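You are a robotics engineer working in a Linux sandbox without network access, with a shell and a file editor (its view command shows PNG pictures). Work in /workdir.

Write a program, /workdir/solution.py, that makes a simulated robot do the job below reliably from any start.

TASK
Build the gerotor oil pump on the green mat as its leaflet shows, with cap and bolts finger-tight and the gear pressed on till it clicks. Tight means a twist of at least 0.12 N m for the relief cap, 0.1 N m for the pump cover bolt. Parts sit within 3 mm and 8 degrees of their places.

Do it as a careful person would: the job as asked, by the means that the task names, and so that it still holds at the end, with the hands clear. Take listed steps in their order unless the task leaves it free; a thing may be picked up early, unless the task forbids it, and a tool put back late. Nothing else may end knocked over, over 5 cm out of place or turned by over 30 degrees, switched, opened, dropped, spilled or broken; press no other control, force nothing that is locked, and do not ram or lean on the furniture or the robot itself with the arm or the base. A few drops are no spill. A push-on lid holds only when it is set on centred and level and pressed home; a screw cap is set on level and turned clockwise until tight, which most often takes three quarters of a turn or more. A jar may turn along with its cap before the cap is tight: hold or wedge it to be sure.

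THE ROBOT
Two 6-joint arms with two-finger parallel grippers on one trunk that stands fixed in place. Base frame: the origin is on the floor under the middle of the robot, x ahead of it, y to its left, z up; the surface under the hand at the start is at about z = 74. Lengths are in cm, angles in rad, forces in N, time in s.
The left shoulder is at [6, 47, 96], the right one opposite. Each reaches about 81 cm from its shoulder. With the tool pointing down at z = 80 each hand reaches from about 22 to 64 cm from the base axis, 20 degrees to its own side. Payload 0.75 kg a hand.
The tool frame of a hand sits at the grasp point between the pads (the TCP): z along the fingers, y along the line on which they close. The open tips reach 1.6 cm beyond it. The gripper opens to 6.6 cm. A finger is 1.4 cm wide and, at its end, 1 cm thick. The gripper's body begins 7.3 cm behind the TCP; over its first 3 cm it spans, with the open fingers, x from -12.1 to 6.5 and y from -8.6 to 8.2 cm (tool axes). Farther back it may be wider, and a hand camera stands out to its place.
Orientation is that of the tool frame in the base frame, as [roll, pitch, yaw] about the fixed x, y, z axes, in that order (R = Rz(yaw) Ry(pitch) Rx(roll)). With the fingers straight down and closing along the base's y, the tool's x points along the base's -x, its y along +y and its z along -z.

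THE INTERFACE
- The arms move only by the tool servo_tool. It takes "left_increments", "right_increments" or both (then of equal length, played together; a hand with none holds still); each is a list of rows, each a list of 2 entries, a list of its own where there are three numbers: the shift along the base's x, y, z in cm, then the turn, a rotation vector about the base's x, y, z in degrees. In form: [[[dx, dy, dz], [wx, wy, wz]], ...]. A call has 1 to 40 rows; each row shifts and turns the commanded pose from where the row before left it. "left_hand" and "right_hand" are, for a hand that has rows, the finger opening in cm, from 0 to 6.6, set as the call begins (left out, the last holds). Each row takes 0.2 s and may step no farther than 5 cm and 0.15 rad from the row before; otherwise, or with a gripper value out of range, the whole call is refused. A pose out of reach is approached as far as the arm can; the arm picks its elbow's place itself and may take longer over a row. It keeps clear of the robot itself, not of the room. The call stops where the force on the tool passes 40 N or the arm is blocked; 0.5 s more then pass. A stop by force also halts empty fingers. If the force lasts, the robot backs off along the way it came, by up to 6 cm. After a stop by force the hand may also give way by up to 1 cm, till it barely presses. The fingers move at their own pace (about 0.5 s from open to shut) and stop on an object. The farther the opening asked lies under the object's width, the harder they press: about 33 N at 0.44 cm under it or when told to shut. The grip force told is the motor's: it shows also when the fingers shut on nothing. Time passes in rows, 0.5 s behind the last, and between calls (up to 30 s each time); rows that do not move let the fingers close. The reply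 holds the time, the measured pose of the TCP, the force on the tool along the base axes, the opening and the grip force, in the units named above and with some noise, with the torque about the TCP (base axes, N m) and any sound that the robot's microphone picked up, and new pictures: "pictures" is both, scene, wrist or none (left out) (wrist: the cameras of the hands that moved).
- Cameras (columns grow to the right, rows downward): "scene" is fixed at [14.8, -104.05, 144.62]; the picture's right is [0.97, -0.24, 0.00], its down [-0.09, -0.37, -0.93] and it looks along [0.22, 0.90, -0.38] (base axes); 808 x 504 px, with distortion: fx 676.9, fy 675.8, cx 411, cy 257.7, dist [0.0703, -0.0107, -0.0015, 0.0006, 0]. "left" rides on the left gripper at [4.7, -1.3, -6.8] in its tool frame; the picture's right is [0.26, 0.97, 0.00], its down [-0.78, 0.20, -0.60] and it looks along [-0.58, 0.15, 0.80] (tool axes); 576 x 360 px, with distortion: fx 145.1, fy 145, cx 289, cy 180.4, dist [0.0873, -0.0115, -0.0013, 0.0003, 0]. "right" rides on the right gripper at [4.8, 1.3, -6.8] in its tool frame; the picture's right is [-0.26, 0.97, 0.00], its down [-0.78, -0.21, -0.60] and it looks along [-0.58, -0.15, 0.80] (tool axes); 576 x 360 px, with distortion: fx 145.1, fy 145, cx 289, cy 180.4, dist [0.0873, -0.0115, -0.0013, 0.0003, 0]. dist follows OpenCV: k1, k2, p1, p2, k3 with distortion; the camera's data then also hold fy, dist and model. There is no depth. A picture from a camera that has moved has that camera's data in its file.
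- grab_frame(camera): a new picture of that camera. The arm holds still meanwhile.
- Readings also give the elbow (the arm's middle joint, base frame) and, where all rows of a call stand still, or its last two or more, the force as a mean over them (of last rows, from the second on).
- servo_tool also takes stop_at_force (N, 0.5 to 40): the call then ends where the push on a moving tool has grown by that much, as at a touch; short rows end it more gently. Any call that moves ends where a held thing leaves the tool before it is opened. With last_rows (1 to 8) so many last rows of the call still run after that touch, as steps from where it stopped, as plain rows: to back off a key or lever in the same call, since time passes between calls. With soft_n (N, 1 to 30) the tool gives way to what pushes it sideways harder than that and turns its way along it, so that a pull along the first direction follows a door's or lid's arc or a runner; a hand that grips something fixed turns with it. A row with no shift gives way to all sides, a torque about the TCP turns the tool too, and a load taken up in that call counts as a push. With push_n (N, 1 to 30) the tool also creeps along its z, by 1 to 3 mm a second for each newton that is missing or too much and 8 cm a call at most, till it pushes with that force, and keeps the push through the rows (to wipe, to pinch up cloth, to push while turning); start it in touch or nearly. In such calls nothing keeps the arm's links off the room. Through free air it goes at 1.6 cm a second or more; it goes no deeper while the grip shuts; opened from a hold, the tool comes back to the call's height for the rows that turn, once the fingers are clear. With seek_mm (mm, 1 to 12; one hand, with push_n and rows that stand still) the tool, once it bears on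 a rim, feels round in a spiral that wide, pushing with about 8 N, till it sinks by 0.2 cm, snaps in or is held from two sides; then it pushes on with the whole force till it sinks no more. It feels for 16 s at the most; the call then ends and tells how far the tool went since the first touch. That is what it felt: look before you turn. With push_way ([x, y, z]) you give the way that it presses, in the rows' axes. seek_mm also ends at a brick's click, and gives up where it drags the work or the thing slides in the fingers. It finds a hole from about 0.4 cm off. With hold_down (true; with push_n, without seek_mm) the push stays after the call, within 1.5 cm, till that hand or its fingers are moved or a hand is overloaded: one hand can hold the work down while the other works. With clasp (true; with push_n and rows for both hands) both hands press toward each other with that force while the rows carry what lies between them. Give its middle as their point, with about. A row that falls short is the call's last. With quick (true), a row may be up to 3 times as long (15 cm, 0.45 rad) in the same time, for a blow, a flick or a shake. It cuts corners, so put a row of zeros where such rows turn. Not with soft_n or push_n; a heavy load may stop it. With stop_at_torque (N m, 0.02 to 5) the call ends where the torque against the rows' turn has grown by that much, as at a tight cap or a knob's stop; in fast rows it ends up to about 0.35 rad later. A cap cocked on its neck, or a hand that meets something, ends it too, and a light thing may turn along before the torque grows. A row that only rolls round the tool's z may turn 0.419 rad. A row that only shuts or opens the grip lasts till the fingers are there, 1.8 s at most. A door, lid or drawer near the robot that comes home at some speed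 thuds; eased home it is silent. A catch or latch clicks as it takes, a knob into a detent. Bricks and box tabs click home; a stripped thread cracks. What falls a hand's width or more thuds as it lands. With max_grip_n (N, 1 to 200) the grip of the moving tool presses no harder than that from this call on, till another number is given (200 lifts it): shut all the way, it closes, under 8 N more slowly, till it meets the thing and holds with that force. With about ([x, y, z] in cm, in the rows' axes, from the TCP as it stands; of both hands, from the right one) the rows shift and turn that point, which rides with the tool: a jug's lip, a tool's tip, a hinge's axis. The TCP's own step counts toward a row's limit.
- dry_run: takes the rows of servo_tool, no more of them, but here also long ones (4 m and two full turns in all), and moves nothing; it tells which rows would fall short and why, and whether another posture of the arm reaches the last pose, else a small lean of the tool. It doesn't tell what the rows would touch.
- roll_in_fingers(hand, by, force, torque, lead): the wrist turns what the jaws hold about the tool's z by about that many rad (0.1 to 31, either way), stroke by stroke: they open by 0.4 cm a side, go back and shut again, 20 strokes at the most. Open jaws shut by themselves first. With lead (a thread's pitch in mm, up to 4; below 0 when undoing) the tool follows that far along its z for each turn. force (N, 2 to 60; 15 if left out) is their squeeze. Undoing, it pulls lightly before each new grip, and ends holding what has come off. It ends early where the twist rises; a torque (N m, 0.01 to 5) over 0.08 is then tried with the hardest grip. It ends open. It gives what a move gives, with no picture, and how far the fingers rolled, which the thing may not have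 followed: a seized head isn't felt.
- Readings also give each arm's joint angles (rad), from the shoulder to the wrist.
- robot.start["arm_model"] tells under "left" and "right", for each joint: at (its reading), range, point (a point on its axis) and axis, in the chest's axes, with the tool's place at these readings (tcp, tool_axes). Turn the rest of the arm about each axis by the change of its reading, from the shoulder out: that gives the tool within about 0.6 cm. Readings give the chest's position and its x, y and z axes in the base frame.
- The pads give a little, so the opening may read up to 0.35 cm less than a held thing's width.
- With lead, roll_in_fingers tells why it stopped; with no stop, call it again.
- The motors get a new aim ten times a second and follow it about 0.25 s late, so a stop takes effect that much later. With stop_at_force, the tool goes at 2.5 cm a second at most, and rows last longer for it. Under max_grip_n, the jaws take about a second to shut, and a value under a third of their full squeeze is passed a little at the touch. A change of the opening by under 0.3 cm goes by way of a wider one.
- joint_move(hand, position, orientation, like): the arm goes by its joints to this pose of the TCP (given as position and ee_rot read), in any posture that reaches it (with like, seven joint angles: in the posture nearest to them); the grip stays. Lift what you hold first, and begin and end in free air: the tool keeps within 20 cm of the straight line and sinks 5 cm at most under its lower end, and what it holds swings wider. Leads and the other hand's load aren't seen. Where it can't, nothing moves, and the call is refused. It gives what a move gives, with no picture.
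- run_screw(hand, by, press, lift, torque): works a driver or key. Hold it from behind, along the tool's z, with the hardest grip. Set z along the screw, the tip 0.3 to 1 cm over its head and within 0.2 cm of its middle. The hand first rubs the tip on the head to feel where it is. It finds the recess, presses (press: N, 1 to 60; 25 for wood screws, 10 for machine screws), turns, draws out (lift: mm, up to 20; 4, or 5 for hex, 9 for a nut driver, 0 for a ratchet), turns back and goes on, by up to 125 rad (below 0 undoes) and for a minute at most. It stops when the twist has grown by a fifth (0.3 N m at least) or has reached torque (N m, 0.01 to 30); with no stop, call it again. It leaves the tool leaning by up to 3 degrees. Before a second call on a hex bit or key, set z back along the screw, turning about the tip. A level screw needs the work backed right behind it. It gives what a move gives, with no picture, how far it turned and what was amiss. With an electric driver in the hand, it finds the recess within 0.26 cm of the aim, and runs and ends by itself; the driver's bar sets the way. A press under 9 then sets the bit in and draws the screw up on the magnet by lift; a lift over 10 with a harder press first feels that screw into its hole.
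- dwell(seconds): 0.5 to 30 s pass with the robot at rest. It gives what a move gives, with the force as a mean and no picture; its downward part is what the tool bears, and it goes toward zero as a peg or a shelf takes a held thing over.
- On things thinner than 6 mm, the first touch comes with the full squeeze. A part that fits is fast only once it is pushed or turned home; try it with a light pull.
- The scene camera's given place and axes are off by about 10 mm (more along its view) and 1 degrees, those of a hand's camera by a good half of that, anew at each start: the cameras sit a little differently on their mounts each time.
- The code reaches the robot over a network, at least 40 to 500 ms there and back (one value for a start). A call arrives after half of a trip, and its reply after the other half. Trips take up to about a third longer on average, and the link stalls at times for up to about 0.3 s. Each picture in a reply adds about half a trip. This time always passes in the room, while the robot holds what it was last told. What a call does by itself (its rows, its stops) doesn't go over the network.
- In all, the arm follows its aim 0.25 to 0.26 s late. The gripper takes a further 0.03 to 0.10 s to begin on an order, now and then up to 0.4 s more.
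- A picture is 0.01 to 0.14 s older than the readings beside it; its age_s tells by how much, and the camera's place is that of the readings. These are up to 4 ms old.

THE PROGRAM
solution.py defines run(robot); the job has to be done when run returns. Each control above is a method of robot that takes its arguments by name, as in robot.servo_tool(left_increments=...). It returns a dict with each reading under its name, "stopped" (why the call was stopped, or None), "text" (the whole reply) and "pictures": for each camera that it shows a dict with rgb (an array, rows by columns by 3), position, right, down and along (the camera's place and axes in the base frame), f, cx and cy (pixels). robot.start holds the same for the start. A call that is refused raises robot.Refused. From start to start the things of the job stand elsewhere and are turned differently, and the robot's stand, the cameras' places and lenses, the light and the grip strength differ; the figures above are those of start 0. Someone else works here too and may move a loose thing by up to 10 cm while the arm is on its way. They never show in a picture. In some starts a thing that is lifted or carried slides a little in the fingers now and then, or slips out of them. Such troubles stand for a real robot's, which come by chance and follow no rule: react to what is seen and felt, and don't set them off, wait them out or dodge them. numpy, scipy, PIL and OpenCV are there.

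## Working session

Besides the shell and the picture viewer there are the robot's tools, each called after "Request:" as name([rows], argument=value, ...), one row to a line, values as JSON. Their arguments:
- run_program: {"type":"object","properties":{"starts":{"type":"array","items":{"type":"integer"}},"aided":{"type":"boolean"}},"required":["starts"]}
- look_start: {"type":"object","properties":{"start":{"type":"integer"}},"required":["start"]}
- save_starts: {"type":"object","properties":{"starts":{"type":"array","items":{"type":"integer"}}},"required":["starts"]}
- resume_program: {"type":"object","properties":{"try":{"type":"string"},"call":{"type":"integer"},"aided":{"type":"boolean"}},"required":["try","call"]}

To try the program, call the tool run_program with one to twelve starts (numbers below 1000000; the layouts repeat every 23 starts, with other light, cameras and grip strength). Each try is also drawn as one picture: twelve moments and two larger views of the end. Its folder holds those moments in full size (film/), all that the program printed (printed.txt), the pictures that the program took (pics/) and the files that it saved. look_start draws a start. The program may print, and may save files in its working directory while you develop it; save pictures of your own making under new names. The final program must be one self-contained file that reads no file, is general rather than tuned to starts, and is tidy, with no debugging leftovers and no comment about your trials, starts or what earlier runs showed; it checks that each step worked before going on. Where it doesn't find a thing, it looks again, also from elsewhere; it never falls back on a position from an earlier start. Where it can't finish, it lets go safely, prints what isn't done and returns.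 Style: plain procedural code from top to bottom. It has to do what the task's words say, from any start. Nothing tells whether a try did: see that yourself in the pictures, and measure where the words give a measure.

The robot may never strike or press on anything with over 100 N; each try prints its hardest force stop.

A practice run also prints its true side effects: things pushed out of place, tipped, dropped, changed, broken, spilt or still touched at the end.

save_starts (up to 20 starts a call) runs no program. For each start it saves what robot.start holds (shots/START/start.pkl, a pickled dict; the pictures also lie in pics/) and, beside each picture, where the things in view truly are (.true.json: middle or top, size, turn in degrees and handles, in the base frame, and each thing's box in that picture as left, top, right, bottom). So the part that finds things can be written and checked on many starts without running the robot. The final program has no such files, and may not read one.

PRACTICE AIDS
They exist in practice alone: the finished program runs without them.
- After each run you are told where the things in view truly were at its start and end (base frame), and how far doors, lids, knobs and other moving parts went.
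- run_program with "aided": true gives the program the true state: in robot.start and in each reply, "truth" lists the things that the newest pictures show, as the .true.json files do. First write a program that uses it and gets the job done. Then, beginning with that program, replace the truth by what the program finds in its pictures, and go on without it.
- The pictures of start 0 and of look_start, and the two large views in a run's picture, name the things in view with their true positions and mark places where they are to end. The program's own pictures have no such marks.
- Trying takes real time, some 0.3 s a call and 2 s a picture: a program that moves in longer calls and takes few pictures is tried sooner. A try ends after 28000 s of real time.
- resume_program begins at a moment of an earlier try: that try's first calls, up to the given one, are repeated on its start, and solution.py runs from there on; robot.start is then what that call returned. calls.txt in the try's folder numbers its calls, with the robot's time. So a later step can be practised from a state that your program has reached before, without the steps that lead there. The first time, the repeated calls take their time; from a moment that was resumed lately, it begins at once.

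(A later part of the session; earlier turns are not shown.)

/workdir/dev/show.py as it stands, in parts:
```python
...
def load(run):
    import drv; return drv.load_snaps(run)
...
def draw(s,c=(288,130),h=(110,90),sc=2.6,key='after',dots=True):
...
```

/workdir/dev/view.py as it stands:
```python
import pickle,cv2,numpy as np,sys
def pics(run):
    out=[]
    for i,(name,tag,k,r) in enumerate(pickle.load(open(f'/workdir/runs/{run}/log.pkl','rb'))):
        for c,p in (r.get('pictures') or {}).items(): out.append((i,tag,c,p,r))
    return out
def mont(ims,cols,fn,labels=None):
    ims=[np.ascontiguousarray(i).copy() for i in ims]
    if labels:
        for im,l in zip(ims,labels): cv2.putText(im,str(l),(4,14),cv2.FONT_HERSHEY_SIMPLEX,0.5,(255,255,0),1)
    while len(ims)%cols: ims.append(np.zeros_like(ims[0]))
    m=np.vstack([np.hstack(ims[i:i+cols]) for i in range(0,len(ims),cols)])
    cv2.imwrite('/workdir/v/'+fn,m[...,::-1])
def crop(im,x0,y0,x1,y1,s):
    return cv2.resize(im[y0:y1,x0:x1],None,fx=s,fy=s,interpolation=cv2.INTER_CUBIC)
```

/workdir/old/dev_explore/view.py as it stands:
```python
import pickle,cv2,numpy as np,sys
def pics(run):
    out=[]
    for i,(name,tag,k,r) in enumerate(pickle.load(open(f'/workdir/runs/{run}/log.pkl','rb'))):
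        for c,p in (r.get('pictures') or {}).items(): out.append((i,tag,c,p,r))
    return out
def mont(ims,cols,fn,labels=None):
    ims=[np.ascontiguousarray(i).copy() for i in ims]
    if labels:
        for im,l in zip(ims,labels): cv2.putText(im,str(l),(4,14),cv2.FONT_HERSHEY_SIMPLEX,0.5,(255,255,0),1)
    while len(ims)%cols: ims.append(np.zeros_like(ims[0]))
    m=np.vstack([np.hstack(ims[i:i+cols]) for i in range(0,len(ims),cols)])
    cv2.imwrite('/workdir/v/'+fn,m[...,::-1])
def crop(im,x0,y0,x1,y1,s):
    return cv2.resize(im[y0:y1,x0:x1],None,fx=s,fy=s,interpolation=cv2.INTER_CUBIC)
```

```bash
cd /workdir; cat dev/o.sh; W=170 dev/o.sh 030_928 "fit cap" "Trouble|^>|fit |insert|lower|check_h|pick|regain" | head -120
```

```text
#!/bin/bash
# usage: o.sh RUN_START from-pattern keep-regex
awk "/$2/{f=1} f" /workdir/runs/${1%%_*}_start${1##*_}/out.txt | grep -v "TEXT.*stops so far" | grep -E "$3" | sed 's/ | est-true/ |/; s/foot //; s/truth //; s/  */ /g; s/\[ /[/g; s/ \]/]/g' | cut -c1-${W:-170}
# fit cap @353
# pick left cap [0.2 0. 2.6]t0 @358
 lowered 0.01 miss [-0.07 -0.04] p 0.9
# insert cap @379
 lowered 0.33 miss [-0.1 0.08] p 4.8
 lowered 0.33 miss [-0.14 0.11] p 5.5
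 lowered 0.31 miss [-0.09 0.13] p 5.7
 lowered 0.37 miss [-0.17 0.07] p 4.5
 lowered 0.30 miss [-0.12 0.05] p 5.4
Trouble: the cap did not go in @436
 at insert < fit
 lowered 0.14 miss [-0.13 0.13] p 5.0
# regain cap @456
 regained cap None [40.6 25.93 74.]
# regain spring @460
# check_home spring 0.20 @464
 regained spring body [49.22 23.04 76.17]
# fit cap @465
# pick left cap [0.1 -0.2 2.6]t0 @469
 lowered -0.03 miss [0.11 -0.09] p -0.0
# insert cap @486
 lowered 0.10 miss [-0.01 0.01] p 1.1
# check_home cap @499
 lowered 0.10 miss [-0.12 0.02] p 0.5
# check_home cap @579
# fit cover @580
# pick left cover [0.1 0.1 2.6]t14 @584
 lowered 0.12 miss [-0.08 0.14] p 0.0
# insert cover @603
 lowered 1.99 miss [-0.14 0.23] p 5.2
 lowered 0.10 miss [0. 0.05] p 0.2
# check_home cover @645
# fit bolt 1 @646
# pick left bolt 1 [0.2 0. 2.3]t0 @646
 lowered 0.05 miss [-0.03 0.01] p 0.4
# insert bolt 1 @665
 lowered 0.76 miss [-0.16 0.21] p 4.7
 lowered 0.74 miss [-0.25 0.04] p 4.1
 lowered 0.76 miss [-0.19 0.16] p 4.1
 lowered 0.73 miss [-0.28 0.28] p 5.9
 lowered 0.72 miss [-0.17 0.2] p 5.7
Trouble: the bolt 1 did not go in @723
 at insert < fit
# regain bolt 1 @727
 regained bolt 1 left [53.51 18.96 86.69]
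# fit bolt 1 @730
# insert bolt 1 @730
 lowered 0.70 miss [-0.25 0.19] p 4.8
 lowered 0.71 miss [-0.24 0.24] p 4.7
 lowered 0.68 miss [-0.19 0.1] p 4.2
 lowered 0.71 miss [-0.18 0.12] p 5.7
 lowered 0.70 miss [-0.17 0.14] p 4.3
Trouble: the bolt 1 did not go in @797
 at insert < fit
# regain bolt 1 @801
 regained bolt 1 left [54.04 18.61 83.02]
# fit bolt 1 @809
# insert bolt 1 @809
 lowered 0.07 miss [-0.03 0.] p 0.0
# check_home bolt 1 @833
 lowered -0.25 miss [0.12 0.04] p 0.0
 lowered 0.08 miss [-0.12 -0.04] p 0.0
 lowered -0.09 miss [0. 0.18] p -0.0
 lowered -0.12 miss [0.08 0.] p 0.1
 lowered -0.03 miss [0.03 -0.12] p 0.0
 lowered -0.13 miss [0.14 -0.05] p 0.0
 lowered -0.16 miss [0.04 -0.08] p -0.0
 lowered 0.09 miss [0.08 -0.01] p 0.0
# check_home bolt 1 @1037
# fit bolt 2 @1038
# pick left bolt 2 [0.2 0. 2.3]t0 @1038
 lowered 0.07 miss [-0.07 0.04] p 0.0
# insert bolt 2 @1055
 lowered -0.09 miss [0.1 0.02] p 0.0
# check_home bolt 2 @1076
 lowered -0.02 miss [0.04 -0.08] p -0.0
Trouble: the body is not where it was @1103
# regain bolt 2 @1107
# check_home bolt 2 0.20 @1110
 regained bolt 2 body [49.63 16.76 77.71]
# fit bolt 2 @1115
Trouble: the body is not where it was @1121
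# regain bolt 2 @1125
# check_home bolt 2 0.20 @1128
 regained bolt 2 body [49.64 16.77 77.65]
# fit bolt 2 @1133
Trouble: the body is not where it was @1139
# regain bolt 2 @1143
# check_home bolt 2 0.20 @1146
 regained bolt 2 body [49.6 16.77 77.66]
# fit bolt 2 @1151
 lowered 0.06 miss [0.02 0.06] p -0.0
 lowered 0.02 miss [-0.07 0.05] p 0.0
Trouble: the body is not where it was @1183
# regain bolt 2 @1187
# check_home bolt 2 0.20 @1190
 regained bolt 2 body [49.68 16.74 77.82]
# fit bolt 2 @1195
Trouble: the body is not where it was @1201
# regain bolt 2 @1205
# check_home bolt 2 0.20 @1208
 regained bolt 2 body [49.65 16.75 77.63]
# fit bolt 2 @1213
Trouble: the body is not where it was @1219
# regain bolt 2 @1223
# check_home bolt 2 0.20 @1226
 regained bolt 2 body [49.66 16.77 77.7]
# fit bolt 2 @1231
Trouble: the body is not where it was @1237
# regain bolt 2 @1241
# check_home bolt 2 0.20 @1244
 regained bolt 2 body [49.68 16.73 77.54]
# fit bolt 2 @1249
Trouble: the body is not where it was @1255
# regain bolt 2 @1259
# check_home bolt 2 0.20 @1262
 regained bolt 2 body [49.65 16.74 77.62]
# fit bolt 2 @1267
Trouble: the body is not where it was @1273
```

```bash
cd /workdir; cat dev/tracer.py
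```

```text
"""wraps the main steps of sol with logging"""
from drv import *
import drv, functools
def short(a):
    if isinstance(a,str): return a
    if isinstance(a,np.ndarray) and a.shape==(4,4): return f'{a[:3,3].round(1)}t{np.degrees(min(tilt_of(a),lean_of(a))):.0f}'
    if isinstance(a,float): return f'{a:.2f}'
    return ''
def wrapf(name,after=None,before=True):
    f=getattr(sol,name)
    def g(*a,**k):
        flush()
        if before: print(f"# {name}",*[short(x) for x in a],f"@{D['calls']}")
        r=f(*a,**k); flush()
        if after: after(r,*a)
        return r
    setattr(sol,name,g)
def st(h,t=''):
    r=D['last']; print('  ',t,'tip',carry(where(h),TIP),'Fz',r[h+'_force'][2],'p %.1f'%pressure(h),'tw %.3f lag %.0f'%(twist_of(h,r),100*strain_of(h)),'w',r[h+'_gripper_width'])
def inhand(n): P=world['pose'][n]; print('   in hand',n,P[:3,3],'axis',P[:3,2],'w',world[world['parent'][n]]['opening']); tr(n)
def install():
    wrapf('survey',lambda r:[tr(n) for n in ('body','cover','inner rotor')]); wrapf('choose_arm',lambda r:print('   main',world['main']))
    wrapf('fit'); wrapf('inspect',lambda r,n:tr(n)); wrapf('pick',lambda r,h,n,g:inhand(n)); wrapf('put',lambda r,h,n,p:tr(n)); wrapf('insert',lambda r,n:tr(n,'body'))
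    wrapf('check_hold',lambda r,v,n:(r or print('   not seen in hand',n),inhand(n)),False); wrapf('lower',lambda r,h,g,*a:print('   lowered %.2f'%r,'miss',miss_of(h,g,*a[:1])[:2],'p %.1f'%pressure(h)),False)
    wrapf('check_home',lambda r,n,*a:(print('   seated',r,world['pose'][n][:3,3],'lean %.0f yaw %.0f'%(np.degrees(lean_of(world['pose'][n])),np.degrees(yaw_of(world['pose'][n])))),tr(n,'body')))
    wrapf('screw_in',lambda r,n:tr(n,'body')); wrapf('press_on',lambda r,n:tr(n,'body')); wrapf('back_off'); wrapf('set_down'); wrapf('note_miss'); wrapf('regain',lambda r,n:(print('   regained',n,world['parent'][n],where(n)[:3,3]),tr(n,'body'))); wrapf('true_up',lambda r,n:tr(n,'body'))
    wrapf('take_hold',lambda r,h,n:(st(h,'hold %s z %.2f'%(r,world['pose'][n][2,3])),tr(n,'body')),False); wrapf('tighten',lambda r,h:print('   tight',r))
    wrapf('roll',lambda r,h,a,p=1,*x:st(h,'stroke' if p>.05 else 'creep %.0f'%(1000*world[h]['joints'][5])) if p<.2 else None,False)
    wrapf('spot',lambda r,v,n,*a:print('   spot',n,*['%.2f%s'%(m,short(p)) for i,(m,p) in enumerate(r) if not any(rests_alike(n,p,q,.8) for _,q in r[:i])]) if r or 'mat' in world else None,False)
    _p=print
    def trouble(*a):
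        flush(); _p(*a,f"@{D['calls']}")
        if 'slipped' in str(a[-1]): _p('    lost at',carry(where(world['working']),TIP),'body',where('body')[:2,3],'t',D['last']['time'])
        if a[0]=='Trouble:': _p('    at',' < '.join(f.name for f in traceback.extract_tb(sys.exc_info()[2])[::-1] if f.name not in('g','persist')))
    sol.print=trouble
def go(robot):
    begin(robot); install()
    try: sol.run(Spy(robot))
    except Exception: traceback.print_exc(file=sys.stdout)
    finally: end()
```

```bash
cd /workdir; W=190 dev/o.sh 030_928 "pick left bolt 1" "." | head -60; ls runs/030_start928 | head -20
```

```text
# pick left bolt 1 [0.2 0. 2.3]t0 @646
 pic 128 call 650 left body:0.63/334/4 gear:0.86/108/0 bolt 1:0.79/38/0 rack:0.87/172/0 cover:0.76/141/0 inner rotor:0.03/24/0 cap:0.51/76/23
 pic 129 call 652 left body:0.61/309/1 gear:0.85/118/0 bolt 1:0.66/50/0 rack:0.85/169/0 cover:0.70/145/0 inner rotor:0.15/49/0 cap:0.66/44/0
 lowered 0.05 miss [-0.03 0.01] p 0.4
 pic 130 call 659 left gear:0.84/128/1 bolt 1:0.62/52/0 body:0.52/293/0 rack:0.82/159/0 cover:0.47/157/0 inner rotor:0.31/50/0 cap:0.66/24/0
 pic 131 call 661 left body:0.57/332/2 rack:0.91/101/0 cover:0.51/188/0 bolt 1:0.49/28/0 inner rotor:0.61/54/1 gear:0.85/46/0 cap:0.66/28/0
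 pic 132 call 665 left 
 in hand bolt 1 [0.15 0.01 2.33] axis [0.01 0. -1.] w 1.21
 bolt 1 [32.7, 11.9, 79.1] yaw -90.0 tilt 1 [77.8, 80.4] | [0.07 0.68 0.02] yaw 0.2 lean 0.6 
 in hand bolt 1 [0.15 0.01 2.33] axis [0.01 0. -1.] w 1.21
 bolt 1 [32.7, 11.9, 79.1] yaw -90.0 tilt 1 [77.8, 80.4] | [0.07 0.68 0.02] yaw 0.2 lean 0.6 
# insert bolt 1 @665
 pic 133 call 669 left 
 in hand bolt 1 [0.15 0.01 2.33] axis [0.01 0. -1.] w 1.21
 bolt 1 [49.4, 15.1, 81.0] yaw -124.0 tilt 0 [79.7, 82.3] | [0.13 0.77 -0.14] yaw -0.5 lean 0.3 
 pic 134 call 671 left body:0.58/413/1 cover:0.68/271/0 inner rotor:0.54/48/0 bolt 1:0.63/28/0 rack:0.83/85/0 cap:0.26/33/0
 pic 135 call 675 left body:0.57/375/0 cover:0.68/258/0 inner rotor:0.47/45/0 bolt 1:0.63/28/0 rack:0.82/85/0 cap:0.27/22/0
 lowered 0.76 miss [-0.16 0.21] p 4.7
 pic 136 call 680 left 
 in hand bolt 1 [0.13 0.01 2.35] axis [0.02 0.01 -1.] w 1.2
 bolt 1 [49.0, 15.2, 78.5] yaw -124.0 tilt 1 [77.2, 79.8] | [0.1 0.85 -0.13] yaw -0.9 lean 0.8 
 pic 137 call 686 left body:0.47/370/2 cover:0.53/261/0 inner rotor:0.53/47/1 bolt 1:0.64/28/0 rack:0.81/87/0 cap:0.14/17/0
 pic 138 call 692 left body:0.47/376/0 cover:0.51/259/0 inner rotor:0.50/45/0 bolt 1:0.67/28/0 rack:0.79/85/1 cap:0.28/22/0
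 lowered 0.74 miss [-0.25 0.04] p 4.1
 pic 139 call 696 left 
 in hand bolt 1 [0.12 0.01 2.35] axis [0.02 0.01 -1.] w 1.2
 bolt 1 [49.0, 15.0, 79.4] yaw -124.0 tilt 1 [78.1, 80.7] | [0.13 0.75 -0.18] yaw -1.3 lean 0.1 
 pic 140 call 701 left body:0.46/423/0 cover:0.49/280/0 inner rotor:0.48/49/0 bolt 1:0.62/24/0 rack:0.79/84/1 cap:0.30/36/0
 lowered 0.76 miss [-0.19 0.16] p 4.1
 pic 141 call 705 left 
 in hand bolt 1 [0.11 0.01 2.36] axis [0.03 0.01 -1.] w 1.2
 bolt 1 [49.3, 15.1, 79.6] yaw -124.0 tilt 1 [78.3, 80.9] | [0.12 0.78 -0.19] yaw -1.0 lean 0.3 
 pic 142 call 708 left body:0.48/381/0 cover:0.52/264/0 inner rotor:0.51/46/0 bolt 1:0.67/26/0 rack:0.77/82/0 cap:0.23/21/0
 lowered 0.73 miss [-0.28 0.28] p 5.9
 pic 143 call 713 left 
 in hand bolt 1 [0.11 0.01 2.37] axis [0.03 0.01 -1.] w 1.21
 bolt 1 [49.3, 15.1, 79.3] yaw -124.0 tilt 1 [78.0, 80.7] | [0.16 0.71 -0.16] yaw -0.9 lean 0.4 
 pic 144 call 718 left body:0.48/424/0 cover:0.52/268/0 inner rotor:0.55/47/0 bolt 1:0.68/25/0 rack:0.85/83/1 cap:0.37/46/0
 lowered 0.72 miss [-0.17 0.2] p 5.7
 pic 145 call 723 left 
 in hand bolt 1 [0.1 0.02 2.38] axis [0.03 0.01 -1.] w 1.21
 bolt 1 [49.3, 15.1, 79.6] yaw -124.0 tilt 1 [78.3, 80.9] | [0.19 0.78 -0.18] yaw -1.1 lean 0.5 
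Trouble: the bolt 1 did not go in @723
 at insert < fit
# back_off @723
# regain bolt 1 @727
 pic 146 call 730 left body:0.60/371/0 body:0.60/371/0 cover:0.64/274/0 inner rotor:0.33/25/0 bolt 1:0.64/25/0 cap:0.48/76/2 gear:0.84/81/0
 regained bolt 1 left [53.51 18.96 86.69]
 bolt 1 [53.3, 18.1, 86.7] yaw -61.0 tilt 2 [85.3, 88.0] | [0.21 0.85 -0.21] yaw -1.0 lean 2.4 
 body [52.1, 19.2, 76.0] yaw 45.0 tilt 0 [74.0, 78.1] | [-0.03 0.86 0.02] yaw -0.4 lean 0.1 
# fit bolt 1 @730
# insert bolt 1 @730
 pic 147 call 734 left 
 in hand bolt 1 [0.09 0.02 2.38] axis [0.03 0.01 -1.] w 1.21
 bolt 1 [49.2, 15.1, 81.2] yaw -125.0 tilt 1 [79.9, 82.5] | [0.11 0.71 -0.12] yaw -1.0 lean 0.4 
 pic 148 call 736 left body:0.47/416/1 cover:0.50/271/0 inner rotor:0.50/43/0 bolt 1:0.66/25/0 rack:0.83/84/0 cap:0.35/45/0
 pic 149 call 742 left body:0.48/416/0 cover:0.51/273/0 inner rotor:0.47/43/0 bolt 1:0.68/25/0 rack:0.82/87/0 cap:0.37/45/0
 pic 150 call 744 left body:0.48/415/0 cover:0.51/274/0 inner rotor:0.52/44/0 bolt 1:0.70/25/0 rack:0.79/85/1 cap:0.36/40/0
 lowered 0.70 miss [-0.25 0.19] p 4.8
 pic 151 call 749 left 
calls.txt
film
film.png
moves.pkl
out.txt
pics
printed.txt
snap00.pkl
snap01.pkl
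snap02.pkl
snap03.pkl
snap04.pkl
snap05.pkl
snap06.pkl
solution.py
```

```bash
cd /workdir; cat dev/show.py dev/t_stray.py | head -90; cat dev/drv.py
```

```text
import sys,pickle,glob
from sol import *
from view import mont
def load(run):
    import drv; return drv.load_snaps(run)
def restore(s,key='after'):
    import copy
    world.clear(); world.update(copy.deepcopy(s.get(key,s['world']))); return hand_view(s['hand'],s['picture'])
def draw(s,c=(288,130),h=(110,90),sc=2.6,key='after',dots=True):
    v=restore(s,key); cam=v['back']@inverse(where(v['hand']))
    M=np.array([[sc,0,-(c[0]-h[0])*sc],[0,sc,-(c[1]-h[1])*sc]],float)
    im=cv2.warpAffine(s['picture']['rgb'],M,(int(2*h[0]*sc),int(2*h[1]*sc)),flags=cv2.INTER_CUBIC)
    for n,col in zip(THINGS,[(255,0,0),(0,255,255),(255,0,255),(255,128,0),(0,0,255),(255,0,255),(0,90,255),(0,0,255),(0,0,255),(0,255,255),(0,255,255)]):
        if known(n) and dots:
            for p in outline_in(v,cam@where(n),edges_of(v,n))['pixels']:
                q=M@np.r_[p,1]; cv2.circle(im,(int(q[0]*16),int(q[1]*16)),10,col,-1,cv2.LINE_AA,4)
    return im
if __name__=='__main__':
    S=load(sys.argv[1]); ids=[int(a) for a in sys.argv[2].split(',')]; mode=sys.argv[3] if len(sys.argv)>3 else ''
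    k={}
    if 'f' in mode: k=dict(c=(288,180),h=(288,180),sc=1)
    if 'w' in mode: k=dict(c=(288,110),h=(200,110),sc=1.5)
    if 'z' in mode: k=dict(c=(288,140),h=(55,50),sc=4.4)
    mont([draw(S[i],dots='n' not in mode,key='world' if 'b' in mode else 'after',**k) for i in ids],min(len(ids),3 if 'z' in mode else 2),'a.png',ids)
from drv import *
def get(run,k):
    s=pickle.load(open(f'/workdir/runs/{run}/snap{k//40:02d}.pkl','rb'))[k%40]; s['picture']['rgb']=cv2.imdecode(s['picture']['rgb'],1)
    world.clear(); world.update(s['world']); world.setdefault('balked',[]); return s,drv._hv(s['hand'],s['picture'])
import drv
def truth(s,n): return [t for t in s['truth'] or [] if NAMES.get(t['name'])==n]
if __name__=='__main__':
    run,n=sys.argv[1:3]
    for k in map(int,sys.argv[3].split(',')):
        s,v=get(run,k); t=truth(s,n); t0=time.time()
        if world['parent'][n] is not None: stand(n,upright(*where(n)[:2,3],MAT),(1,.2))
        for o in THINGS:
            if o!=n: measure(v,o)
        b=truth(s,'body'); off=carry(where('body'),MID['body'])-b[0]['centre'] if b else 0
        f=spot(v,n,where('body')[:3,3],14,True)
        print(k,'eye',(where(s['hand'])@world[s['hand']]['mount'])[:3,3].round(),'true',t and (np.array(t[0]['centre'])+off,t[0]['tilt']),[('%.2f'%m,carry(p,MID[n]),round(np.degrees(lean_of(p)))) for i,(m,p) in enumerate(f) if not any(rests_alike(n,p,q,.8) for _,q in f[:i])],'%.1fs'%(time.time()-t0))
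"""dev driver: wraps sol with logging"""
import sys,pickle,time,copy,traceback,importlib
import numpy as np, cv2
import sol
from sol import *
np.set_printoptions(suppress=True,precision=2,linewidth=220)
D={'n':0,'pics':[],'truth':{},'calls':0,'t0':time.time(),'quiet':False}
NAMES={'pump body':'body','outer rotor':'outer rotor','inner rotor with shaft':'inner rotor','pump cover':'cover','brass relief plunger':'plunger','red relief spring':'spring','relief cap':'cap','drive gear':'gear'}
MID={'body':(0,.97,2.05),'outer rotor':(0,0,.7),'inner rotor':(0,0,2.2),'cover':(0,0,1),'plunger':(0,0,.8),'spring':(0,0,1.2),'cap':(0,0,.95),'gear':(0,0,.9),'bolt 1':(0,0,-.2),'bolt 2':(0,0,-.2)}
def note_truth(r):
    for t in r.get('truth') or []:
        n=NAMES.get(t['name'])
        if t['name']=='pump cover bolt':
            c=[b for b in('bolt 1','bolt 2') if known(b)]
            if len(c)==2: n=min(c,key=lambda b:length(where(b)[:3,3]-t['centre']))
        if n: D['truth'][n]=dict(t,call=D['calls'])
def true_pose(n,t=None):
    t=t or D['truth'][n]
    return upright(*t['centre'],np.radians(t['yaw']+(30 if n.startswith(('cap','bolt')) else 0)))@frame(-np.array(MID[n]))
def tr(*names):
    for n in names:
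        if n in D['truth'] and known(n):
            t=D['truth'][n]; W=where(n)
            print('   truth',n,t['centre'],'yaw',t['yaw'],'tilt',t['tilt'],'foot',t['foot_top_z'],'| est-true',carry(W,MID[n])-t['centre'],'yaw',round(np.degrees(wrap(yaw_of(W)-yaw_of(true_pose(n)))),1),'lean',round(np.degrees(lean_of(W)),1),'(stale)' if t['call']<D['calls'] else '')
class Spy:
    def __init__(s,r): s.r=r; s.start=r.start; s.Refused=r.Refused
    def __getattr__(s,control):
        def f(**k):
            flush(); r=getattr(s.r,control)(**k); D['calls']+=1; D['last']=r; note_truth(r)
            D.setdefault('moves',[]).append((D['calls'],r.get('time'),{x:v for x,v in k.items() if 'incre' not in x},{h:(np.copy(world[h]['aim']),world[h]['joints'].copy(),world[h]['sag'].copy(),world[h]['band'].copy(),r.get(h+'_force'),r.get(h+'_gripper_width'),r.get(h+'_gripper_force')) for h in HANDS}))
            if r.get('stopped'): print('   STOP',D['calls'],r['stopped'][:110])
            t=[l for l in r['text'].split('\n') if not l.startswith(('left_','right_','chest','time','stopped','stops so far','left joints allow','right joints allow')) and 'picture' not in l and 'truth' not in l[:8] and l.strip()]
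            if t: print('   TEXT',D['calls'],' | '.join(t)[:160])
            return r
        return f
_match=sol.match
def match(view,name,farthest=45):
    f=_match(view,name,farthest); view.setdefault('log',[]).append(f"{name}:{f['score']:.2f}/{f['count']:.0f}/{f.get('strain',0):.0f}"); return f
sol.match=match
_hv=sol.hand_view
def hand_view(hand,picture):
    flush(); reply=D.get('last',{})
    v=_hv(hand,picture); D['view']=v; v['n']=D['n']; D['n']+=1; v['call']=D['calls']
    D['snap']=D.get('snap',[]); D['snap'].append({'hand':hand,'picture':picture,'world':snap(),'call':D['calls'],'truth':reply.get('truth')})
    return v
sol.hand_view=hand_view
def snap(): return {k:(x if k=='walls' else copy.deepcopy(x)) for k,x in world.items() if k!='robot'}
def flush():
    v=D.pop('view',None)
    if v is None: return
    print(f"  pic {v['n']} call {v['call']} {v['hand']}",' '.join(x for x in v.get('log',[])[-14:] if not x.endswith(':0.00/0/0') and (not D.get('only') or x.split(':')[0] in D['only'])))
    D['snap'][-1]['after']=snap()
_tr=sol.take_readings
def take_readings(r):
    flush(); _tr(r)
sol.take_readings=take_readings
def dump_snaps():
    S=D.get('snap',[])
    for s in S:
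        p=dict(s['picture']); p['rgb']=cv2.imencode('.png',np.asarray(p['rgb']))[1]; s['picture']=p
    for i in range(0,len(S),40): pickle.dump(S[i:i+40],open(f'snap{i//40:02d}.pkl','wb'))
def load_snaps(run):
    import glob,os
    d=glob.glob(f'/workdir/runs/*{run}')[-1]
    if os.path.exists(d+'/snap.pkl'): return pickle.load(open(d+'/snap.pkl','rb'))
    S=[s for f in sorted(glob.glob(d+'/snap*.pkl')) for s in pickle.load(open(f,'rb'))]
    for s in S: s['picture']['rgb']=cv2.imdecode(s['picture']['rgb'],1)
    return S
def begin(robot):
    sys.stdout=open('out.txt','w',buffering=1); D['t0']=time.time()
def end():
    flush(); dump_snaps(); pickle.dump(D.get('moves',[]),open('moves.pkl','wb')); print('calls',D['calls'],'pics',D['n'],'real',round(time.time()-D['t0']),'cpu',round(time.process_time()),'sim',D.get('last',{}).get('time'))
def truth_init(robot):
    T=robot.start['truth']; s=[1,1,.02,.002,.002,.1]
    for t in T:
        if t['name'] in NAMES: n=NAMES[t['name']]; set_node(n,None,true_pose(n,t),s)
def seed(start):
    st=pickle.load(open(f'/workdir/shots/{start%23}/start.pkl','rb'))
    import json,glob
    seen={}
    for f in sorted(glob.glob(f'/workdir/shots/{start%23}/pics/*.true.json')):
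        d=json.load(open(f)); d=d if isinstance(d,list) else d.get('things',d)
        for t in d: seen[(t['name'],tuple(t['centre']))]=t
    s=[.3,.3,.02,.002,.002,.05]
    for t in seen.values():
        if t['name'] in NAMES: n=NAMES[t['name']]; set_node(n,None,true_pose(n,t),s)
    i=where('inner rotor')[:3,3]
    for k,t in enumerate(sorted([t for t in seen.values() if t['name']=='pump cover bolt'],key=lambda t:length(i-t['centre']))): set_node(f'bolt {k+1}',None,true_pose('bolt 1',t),s)
    set_node('rack',None,upright(i[0],i[1],74,yaw_of(where('spring'))),s)
    for n,h in RACK_HOLES.items(): set_node(n,'rack',h,[.08,.08,.03,.003,.003,.05])
    outline_mat(carry(where('rack'),[(x,y,0) for x in (-6.5,35.5) for y in (-6,33)]*2))
def start_no():
    import os; return int(os.getcwd().split('start')[-1].split('_')[0])
def resume(robot,run,call):
    import glob
    S=pickle.load(open(glob.glob(f'/workdir/runs/*{run}/snap.pkl')[-1],'rb')); s=[s for s in S if s['call']<=call][-1]
    world.clear(); world.update(s['after'],robot=robot); D['calls']=call; sol.take_readings(robot.start); D['last']=robot.start
```

```bash
cd /workdir; export OMP_NUM_THREADS=1 OPENBLAS_NUM_THREADS=1; W=200 dev/o.sh 030_928 "check_home bolt 2 @1076" "." | head -30; cd dev; cat > sh2.py <<'EOF'
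import sys,pickle
from show import *
run=sys.argv[1]; ids=[int(a) for a in sys.argv[2].split(',')]; mode=sys.argv[3] if len(sys.argv)>3 else ''
def one(k):
    s=pickle.load(open(f'/workdir/runs/{run}/snap{k//40:02d}.pkl','rb'))[k%40]; s['picture']['rgb']=cv2.imdecode(s['picture']['rgb'],1); return s
k={}
if 'f' in mode: k=dict(c=(288,180),h=(288,180),sc=1)
if 'w' in mode: k=dict(c=(288,110),h=(200,110),sc=1.5)
if 'z' in mode: k=dict(c=(288,140),h=(55,50),sc=4.4)
ims=[]
for i in ids:
    if '2' in mode: ims.append(draw(one(i),dots=False,**k))
    ims.append(draw(one(i),dots='n' not in mode,key='world' if 'b' in mode else 'after',**k))
mont(ims,min(len(ims),3 if 'z' in mode else 2),'a.png',[i for i in ids for _ in range(1+('2' in mode))])
EOF
python3 sh2.py 030_start928 140,150 2
```

```text
# check_home bolt 2 @1076
 pic 203 call 1077 left body:0.51/446/1 bolt 2:0.59/35/1 bolt 2:0.50/37/1 bolt 2:0.57/33/0 bolt 2:0.59/35/1
 seated True [4.9 0. 4.09] lean 0 yaw 40
 bolt 2 [49.6, 15.9, 78.0] yaw -127.0 tilt 0 [76.7, 79.3] | [0.18 0.86 -0.09] yaw -2.3 lean 0.3 
 body [52.7, 19.8, 76.0] yaw 40.0 tilt 0 [74.0, 78.1] | [1.42 -0.58 0.05] yaw -179.4 lean 0.3 
# screw_in bolt 2 @1077
 pic 204 call 1081 left body:0.46/308/0 cover:0.79/162/0 inner rotor:0.44/20/0 bolt 2:0.56/35/1 gear:0.85/53/1 cap:0.02/111/0 rack:0.96/117/0
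 pic 205 call 1083 left body:0.44/332/0 cover:0.75/164/0 inner rotor:0.36/18/0 bolt 2:0.47/45/2 cap:0.01/118/0 gear:0.86/51/0 rack:0.96/118/0
 lowered -0.02 miss [0.04 -0.08] p -0.0
 hold True z 4.08 tip [49.6 16.33 78.81] Fz 0.1 p -0.0 tw 0.044 lag 2 w 1.18
 bolt 2 [49.6, 15.9, 78.0] yaw -128.0 tilt 0 [76.7, 79.3] | [0.08 0.79 -0.1] yaw -1.5 lean 0.3 
 body [52.7, 19.8, 76.0] yaw 40.0 tilt 0 [74.0, 78.1] | [1.31 -0.65 0.05] yaw -179.4 lean 0.3 
 stroke tip [50.03 16.83 78.59] Fz 16.6 p 10.1 tw -0.093 lag 8 w 1.17
 pic 206 call 1096 left body:0.38/365/1 body:0.38/352/3 body:0.38/365/1
 pic 207 call 1097 left body:0.38/366/1 body:0.38/349/2 body:0.33/337/7 body:0.33/328/15 body:0.35/317/22 body:0.14/386/0 body:0.14/389/0 body:0.14/393/0 body:0.13/397/0 body:0.38/366/1
 pic 208 call 1101 left body:0.44/306/1 cover:0.78/159/1 inner rotor:0.61/16/1 bolt 2:0.58/35/1 gear:0.86/56/1 cap:0.02/113/0 rack:0.92/117/0 body:0.46/305/0
 pic 209 call 1103 left body:0.41/338/0 cover:0.72/162/0 inner rotor:0.58/22/0 bolt 2:0.52/46/1 cap:0.02/121/0 gear:0.84/56/0 rack:0.94/119/0 body:0.41/338/0
Trouble: the body is not where it was @1103
 at expect < reach_down < screw_in < fit
# back_off @1103
# regain bolt 2 @1107
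 pic 210 call 1110 left body:0.66/332/0 body:0.66/332/0 cover:0.83/237/0 inner rotor:0.44/24/0 bolt 2:0.76/33/0 bolt 1:0.77/33/0 cap:0.02/48/0 gear:0.86/64/0
# check_home bolt 2 0.20 @1110
 pic 211 call 1111 left body:0.66/334/0 bolt 2:0.66/32/1 bolt 2:0.59/30/1 bolt 2:0.60/25/0 bolt 2:0.66/32/1
 pic 212 call 1115 left body:0.51/446/1 bolt 2:0.56/41/1 bolt 2:0.54/45/1 bolt 2:0.56/43/1 bolt 2:0.56/41/1
 seated True [4.9 0. 3.68] lean 0 yaw -17
 bolt 2 [49.6, 15.9, 78.0] yaw -9.0 tilt 0 [76.7, 79.3] | [0.03 0.86 -0.49] yaw -177.8 lean 0.3 
 body [52.7, 19.8, 76.0] yaw 40.0 tilt 0 [74.0, 78.1] | [1.29 -0.63 0.05] yaw -179.8 lean 0.3 
 regained bolt 2 body [49.63 16.76 77.71]
 bolt 2 [49.6, 15.9, 78.0] yaw -9.0 tilt 0 [76.7, 79.3] | [0.03 0.86 -0.49] yaw -177.8 lean 0.3 
```

View /workdir/v/a.png

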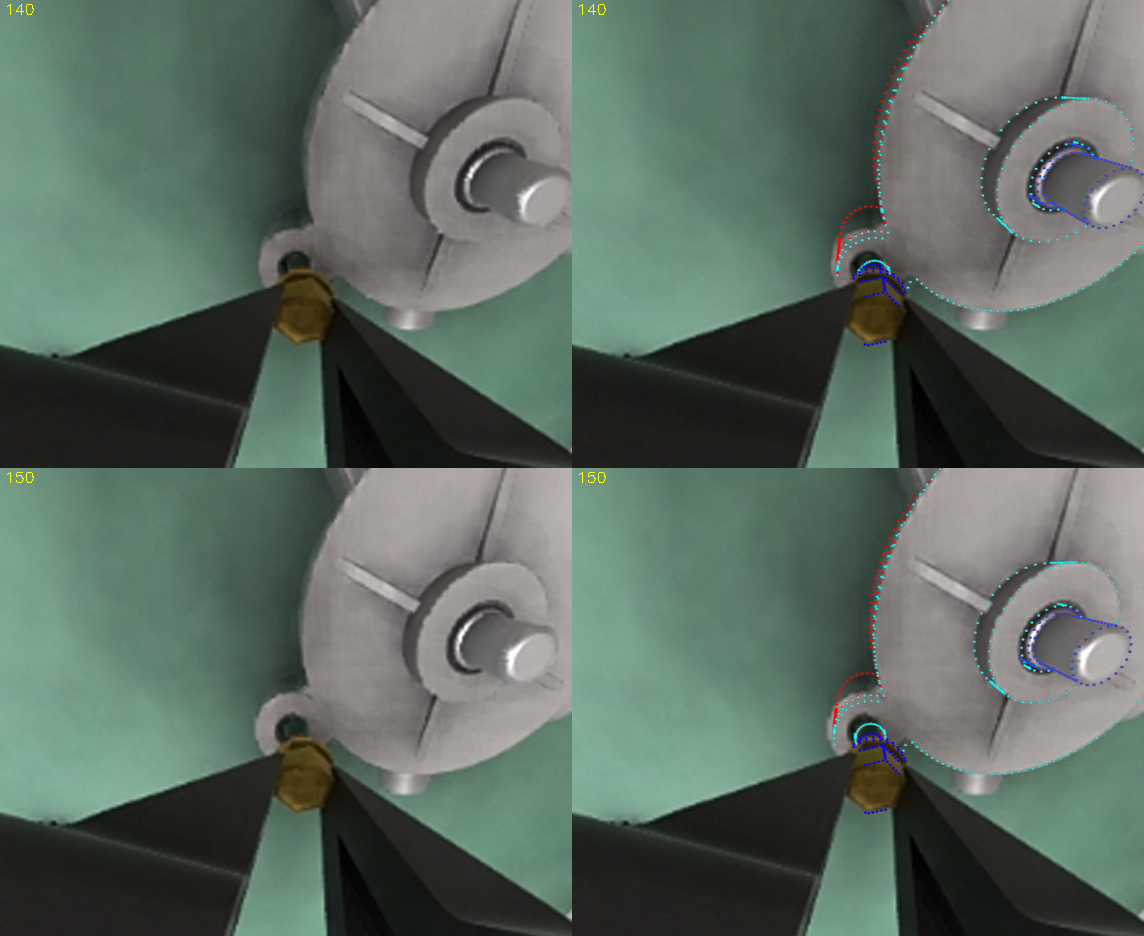

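```bash
cd /workdir; W=200 dev/o.sh 030_928 "fit bolt 1 @809" "pic|body \[|^#|Trouble" | awk '/yaw -?17[0-9]\.[0-9] lean/{c++} c<2' | tail -32; cat src/s5_world.py
```

```text
# fit bolt 1 @809
# insert bolt 1 @809
 pic 165 call 814 left 
 pic 166 call 821 left body:0.44/317/0 cover:0.77/165/0 inner rotor:0.29/35/1 cap:0.02/120/0 bolt 1:0.67/25/0
 pic 167 call 824 left body:0.43/320/0 cover:0.75/168/0 inner rotor:0.31/36/0 cap:0.01/122/0 bolt 1:0.67/25/0
 body [52.1, 19.2, 76.0] yaw 45.0 tilt 0 [74.0, 78.1] | [1.29 -0.46 0.05] yaw 175.1 lean 0.1 
# check_home bolt 1 @833
 pic 168 call 834 left body:0.54/317/3 bolt 1:0.80/34/0 bolt 1:0.65/33/2 bolt 1:0.63/33/1 bolt 1:0.80/34/0
# ---------------------------------------------------------------- what the robot believes
# One Kalman filter holds the errors of the joint readings, the play of each arm and the pose of every thing.
# Each node has six entries in it. A thing's parent is the room (None), a hand or the pump body.

HANDS = ("left", "right")
JOINTS = [0, 1, 3, 4, 5, 6]
NODES = [hand + part for hand in HANDS for part in (" joints", " play", "")] + THINGS
PLAY = np.array([0.12, 0.12, 0.1, 0.005, 0.005, 0.005])
BAND = np.array([0.002, 0.02, 0.0075, 0.0025, 0.0042, 0.0025])
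world = {}


def slot(name):
    return slice(6 * NODES.index(name), 6 * NODES.index(name) + 6)


def known(name):
    return name in world["pose"]


def make_chain(start, hand):
    """The arm's joints. Those that count the other way round in a mirrored arm get a sign, so both arms read alike."""
    model = start["arm_model"][hand]
    chest = frame(start["chest position"], np.array(start["chest axes"], float).T)
    axes = np.array(model["axis"], float)[JOINTS] @ chest[:3, :3].T
    signs = np.where([1, 0, 0, 1, 0, 1], -np.sign(axes[0, 2]), 1)
    tool = turn(turn_vector(np.array(model["tool_axes"], float).T))
    return {"at": np.array(model["at"], float)[JOINTS] * signs, "range": np.array(model["range"], float)[JOINTS],
            "signs": signs, "axes": axes * (signs / np.linalg.norm(axes, axis=1))[:, None],
            "points": carry(chest, np.array(model["point"], float)[JOINTS]), "tool": chest @ frame(model["tcp"], tool)}


def forward(chain, joints):
    """The tool's pose, and its shift and turn in base axes for a step of each joint."""
    turns = Rotation.from_rotvec(chain["axes"] * (joints - chain["at"])[:, None]).as_matrix()
    pose, points, axes = np.eye(4), [], []
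    for point, axis, matrix in zip(chain["points"], chain["axes"], turns):
        points.append(carry(pose, point))
        axes.append(pose[:3, :3] @ axis)
        pose = pose @ frame(point - matrix @ point, matrix)
    pose = pose @ chain["tool"]
    return pose, np.vstack([np.cross(axes, pose[:3, 3] - points).T, np.transpose(axes)])


def solve_joints(chain, goal, joints):
    """The joint angles near the given ones that reach the goal, or None."""
    scale = np.array([1, 1, 1, 20, 20, 20])
    for _ in range(25):
        pose, rates = forward(chain, joints)
        miss, rates = gap(pose, goal) * scale, rates * scale[:, None]
        if length(miss) < 0.002:
            return joints
        step = np.linalg.solve(rates.T @ rates + 0.02 * np.eye(6), rates.T @ miss)
        joints = joints + step / max(1, np.abs(step).max() / 0.4)
    return None


def read_pose(reply, hand):
    return frame(reply[hand + "_position"], Rotation.from_euler("xyz", reply[hand + "_ee_rot"]).as_matrix())


def set_node(name, parent, pose, spread):
    """Gives a node a new pose that owes nothing to what was believed before."""
    world["parent"][name], world["pose"][name] = parent, pose
    world["spread"][slot(name), :] = world["spread"][:, slot(name)] = 0
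    doubt(name, spread)


def stand(name, pose, spread, lean=0.002):
    """Like set_node, for a thing that rests on the mat: it is free to shift and turn only on the level."""
    set_node(name, None, pose, np.zeros(6))
    doubt(name, [spread[0], spread[0], 0.02 + lean, lean, lean, spread[1]], LEVEL)


def doubt(name, spread, axes=None, pivot=(0, 0, 0)):
    """The node may have shifted, and turned about one of its points, by so much: in its own axes or in a pose's."""
    turned = np.eye(6) if axes is None else np.kron(np.eye(2), where(name)[:3, :3].T @ axes[:3, :3])
    steps = passed_on(inverse(frame(pivot))) @ turned * spread
    world["spread"][slot(name), slot(name)] += steps @ steps.T


def doubt_arm(hand):
    """Drops all certainty about an arm's errors, and keeps only the best guess at those of its joints."""
    world["spread"][slot(hand + " joints"), :] = world["spread"][:, slot(hand + " joints")] = 0
    doubt(hand + " joints", np.radians([2.5, 1.5, 2.5, 6, 3, 4]))
    set_node(hand + " play", hand + " joints", np.eye(4), PLAY)
    set_node(hand, hand + " play", np.eye(4), [0.15, 0.1, 0.3, 0.005, 0.007, 0.005])


def start_world(robot):
    world.clear()
    world.update(robot=robot, parent={}, pose={}, spread=np.zeros((6 * len(NODES),) * 2), walls=np.zeros((0, 3)),
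                 working=None, heard="", astray=set(), failed=[], cleared=[], balked=[])
    for hand in HANDS:
        told = inverse(read_pose(robot.start, hand)) @ make_view(robot.start["pictures"][hand])["told"]
        world[hand] = {"chain": make_chain(robot.start, hand), "mount": told, "error": np.zeros(6), "sag": np.zeros(6),
                       "band": BAND, "aim": None}
        doubt_arm(hand)
    take_readings(robot.start)


def take_readings(reply):
    """Notes where the motors stand. The farther an arm has gone, the less is known of its play."""
    for hand in HANDS:
        arm = world[hand]
        pose, arm["angles"] = read_pose(reply, hand), reply[hand + "_joint angles"]
        rough = np.array(arm["angles"])[JOINTS] * arm["chain"]["signs"]
        joints = solve_joints(arm["chain"], pose, rough)
        keep = np.exp(-length(gap(arm.get("read", pose), pose) * [1, 1, 1, 10, 10, 10]) / 10)
        arm.update(read=pose, joints=rough if joints is None else joints, opening=reply[hand + "_gripper_width"])
        name = hand + " play"
        world["pose"][name] = nudge(keep * difference(np.eye(4), world["pose"][name]))
        world["spread"][slot(name), :] *= keep
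        world["spread"][:, slot(name)] *= keep
        doubt(name, PLAY * np.sqrt(1 - keep ** 2))


def locate(name):
    """A node's pose in the room, and its step in its own axes for each entry of the filter."""
    rates = np.zeros((6, len(world["spread"])))
    if name is None:
        return np.eye(4), rates
    if name.endswith("joints"):
        arm = world[name.split()[0]]
        pose, turned = forward(arm["chain"], arm["joints"] + arm["error"])
        rates[:, slot(name)] = np.kron(np.eye(2), pose[:3, :3].T) @ turned
        return pose, rates
    base, rates = locate(world["parent"][name])
    rates = passed_on(world["pose"][name]) @ rates
    rates[:, slot(name)] += np.eye(6)
    return base @ world["pose"][name], rates


def where(name):
    return locate(name)[0]


def relate(base, name):
    """Like locate, but as seen from another node."""
    (origin, origin_rates), (pose, rates) = locate(base), locate(name)
    pose = inverse(origin) @ pose
    return pose, rates - passed_on(pose) @ origin_rates


def attach(name, parent):
    """From now on the thing moves with this parent."""
    pose, rates = relate(parent, name)
    change = np.eye(len(world["spread"]))
    change[slot(name)] = rates
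    world["spread"] = change @ world["spread"] @ change.T
    world["parent"][name], world["pose"][name] = parent, pose


def displace(name, step):
    """Moves a node by a known step in its own frame."""
    change = np.eye(len(world["spread"]))
    change[slot(name), slot(name)] = passed_on(step)
    world["spread"] = change @ world["spread"] @ change.T
    world["pose"][name] = nudge(difference(np.eye(4), world["pose"][name] @ step))


def learn(rates, step, information):
    """Takes in a measurement that has moved the entries picked by the rates by this step."""
    shared = world["spread"] @ rates.T
    before = np.linalg.inv(rates @ shared)
    gain = shared @ before
    spread = world["spread"] - gain @ shared.T + gain @ np.linalg.inv(before + information) @ gain.T
    world["spread"] = (spread + spread.T) / 2
    change = gain @ step
    for hand in HANDS:
        world[hand]["error"] = world[hand]["error"] + change[slot(hand + " joints")]
    for name in world["pose"]:
        world["pose"][name] = world["pose"][name] @ nudge(change[slot(name)])


def hand_view(hand, picture):
    view = make_view(picture)
    back = inverse(world[hand]["mount"])
    solids = finger_solids(world[hand]["opening"])
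    fingers = [ConvexHull(carry(back, solid)).equations for solid in solids]
    return dict(view, hand=hand, joints=world[hand]["joints"], back=back, fingers=fingers)


def children_of(parent):
    return [name for name in THINGS if known(name) and world["parent"][name] == parent]


def edges_of(view, name):
    """The edges that the camera should see of a thing and of all that it carries, in the thing's own frame."""
    group, back = [name] + children_of(name), inverse(where(name))
    eye = (back @ where(view["hand"]) @ inverse(view["back"]))[:3, 3]
    others = [(shape_of(other), back @ where(other)) for other in THINGS if other not in group and known(other)]
    screens = [(shape, place) for shape, place in others if length(np.cross(place[:3, 3], eye)) / length(eye)
               < np.abs(shape["bounds"]).max() + np.abs(shape_of(name)["bounds"]).max()]
    return visible_edges([(shape_of(member), back @ where(member)) for member in group], screens, eye)


def prominence(view, name):
    """A measure of how much a picture should show of a thing."""
    points = carry(view["back"] @ relate(view["hand"], name)[0], shape_of(name)["edges"][::5, :3])
    return in_sight(view, points, project(view, points)) @ (1 / np.linalg.norm(points, axis=1))


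def match(view, name, farthest=45):
    """Fits a thing to the picture, within so many pixels of where it is believed to be."""
    pose, rates = relate(view["hand"], name)
    pose = view["back"] @ pose
    edges = edges_of(view, name) if prominence(view, name) else np.zeros((0, 8))
    fit = search_pose(view, pose, edges, rates @ world["spread"] @ rates.T, farthest)
    return dict(fit, rates=rates, step=difference(pose, fit["pose"]))


def measure(view, name, farthest=45):
    """Whether the picture shows the thing where it is believed to be; if so, the belief is corrected.
    The wider the search and the less there is to see, the better the fit has to be."""
    fit = match(view, name, farthest)
    good = fit["score"] > 0.42 + np.clip(0.7 * (fit["reach"] - 3) / (fit["count"] + 1), 0, 0.3) and fit["strain"] < 30
    if good:
        learn(fit["rates"], fit["step"], fit["information"])
    return good
```

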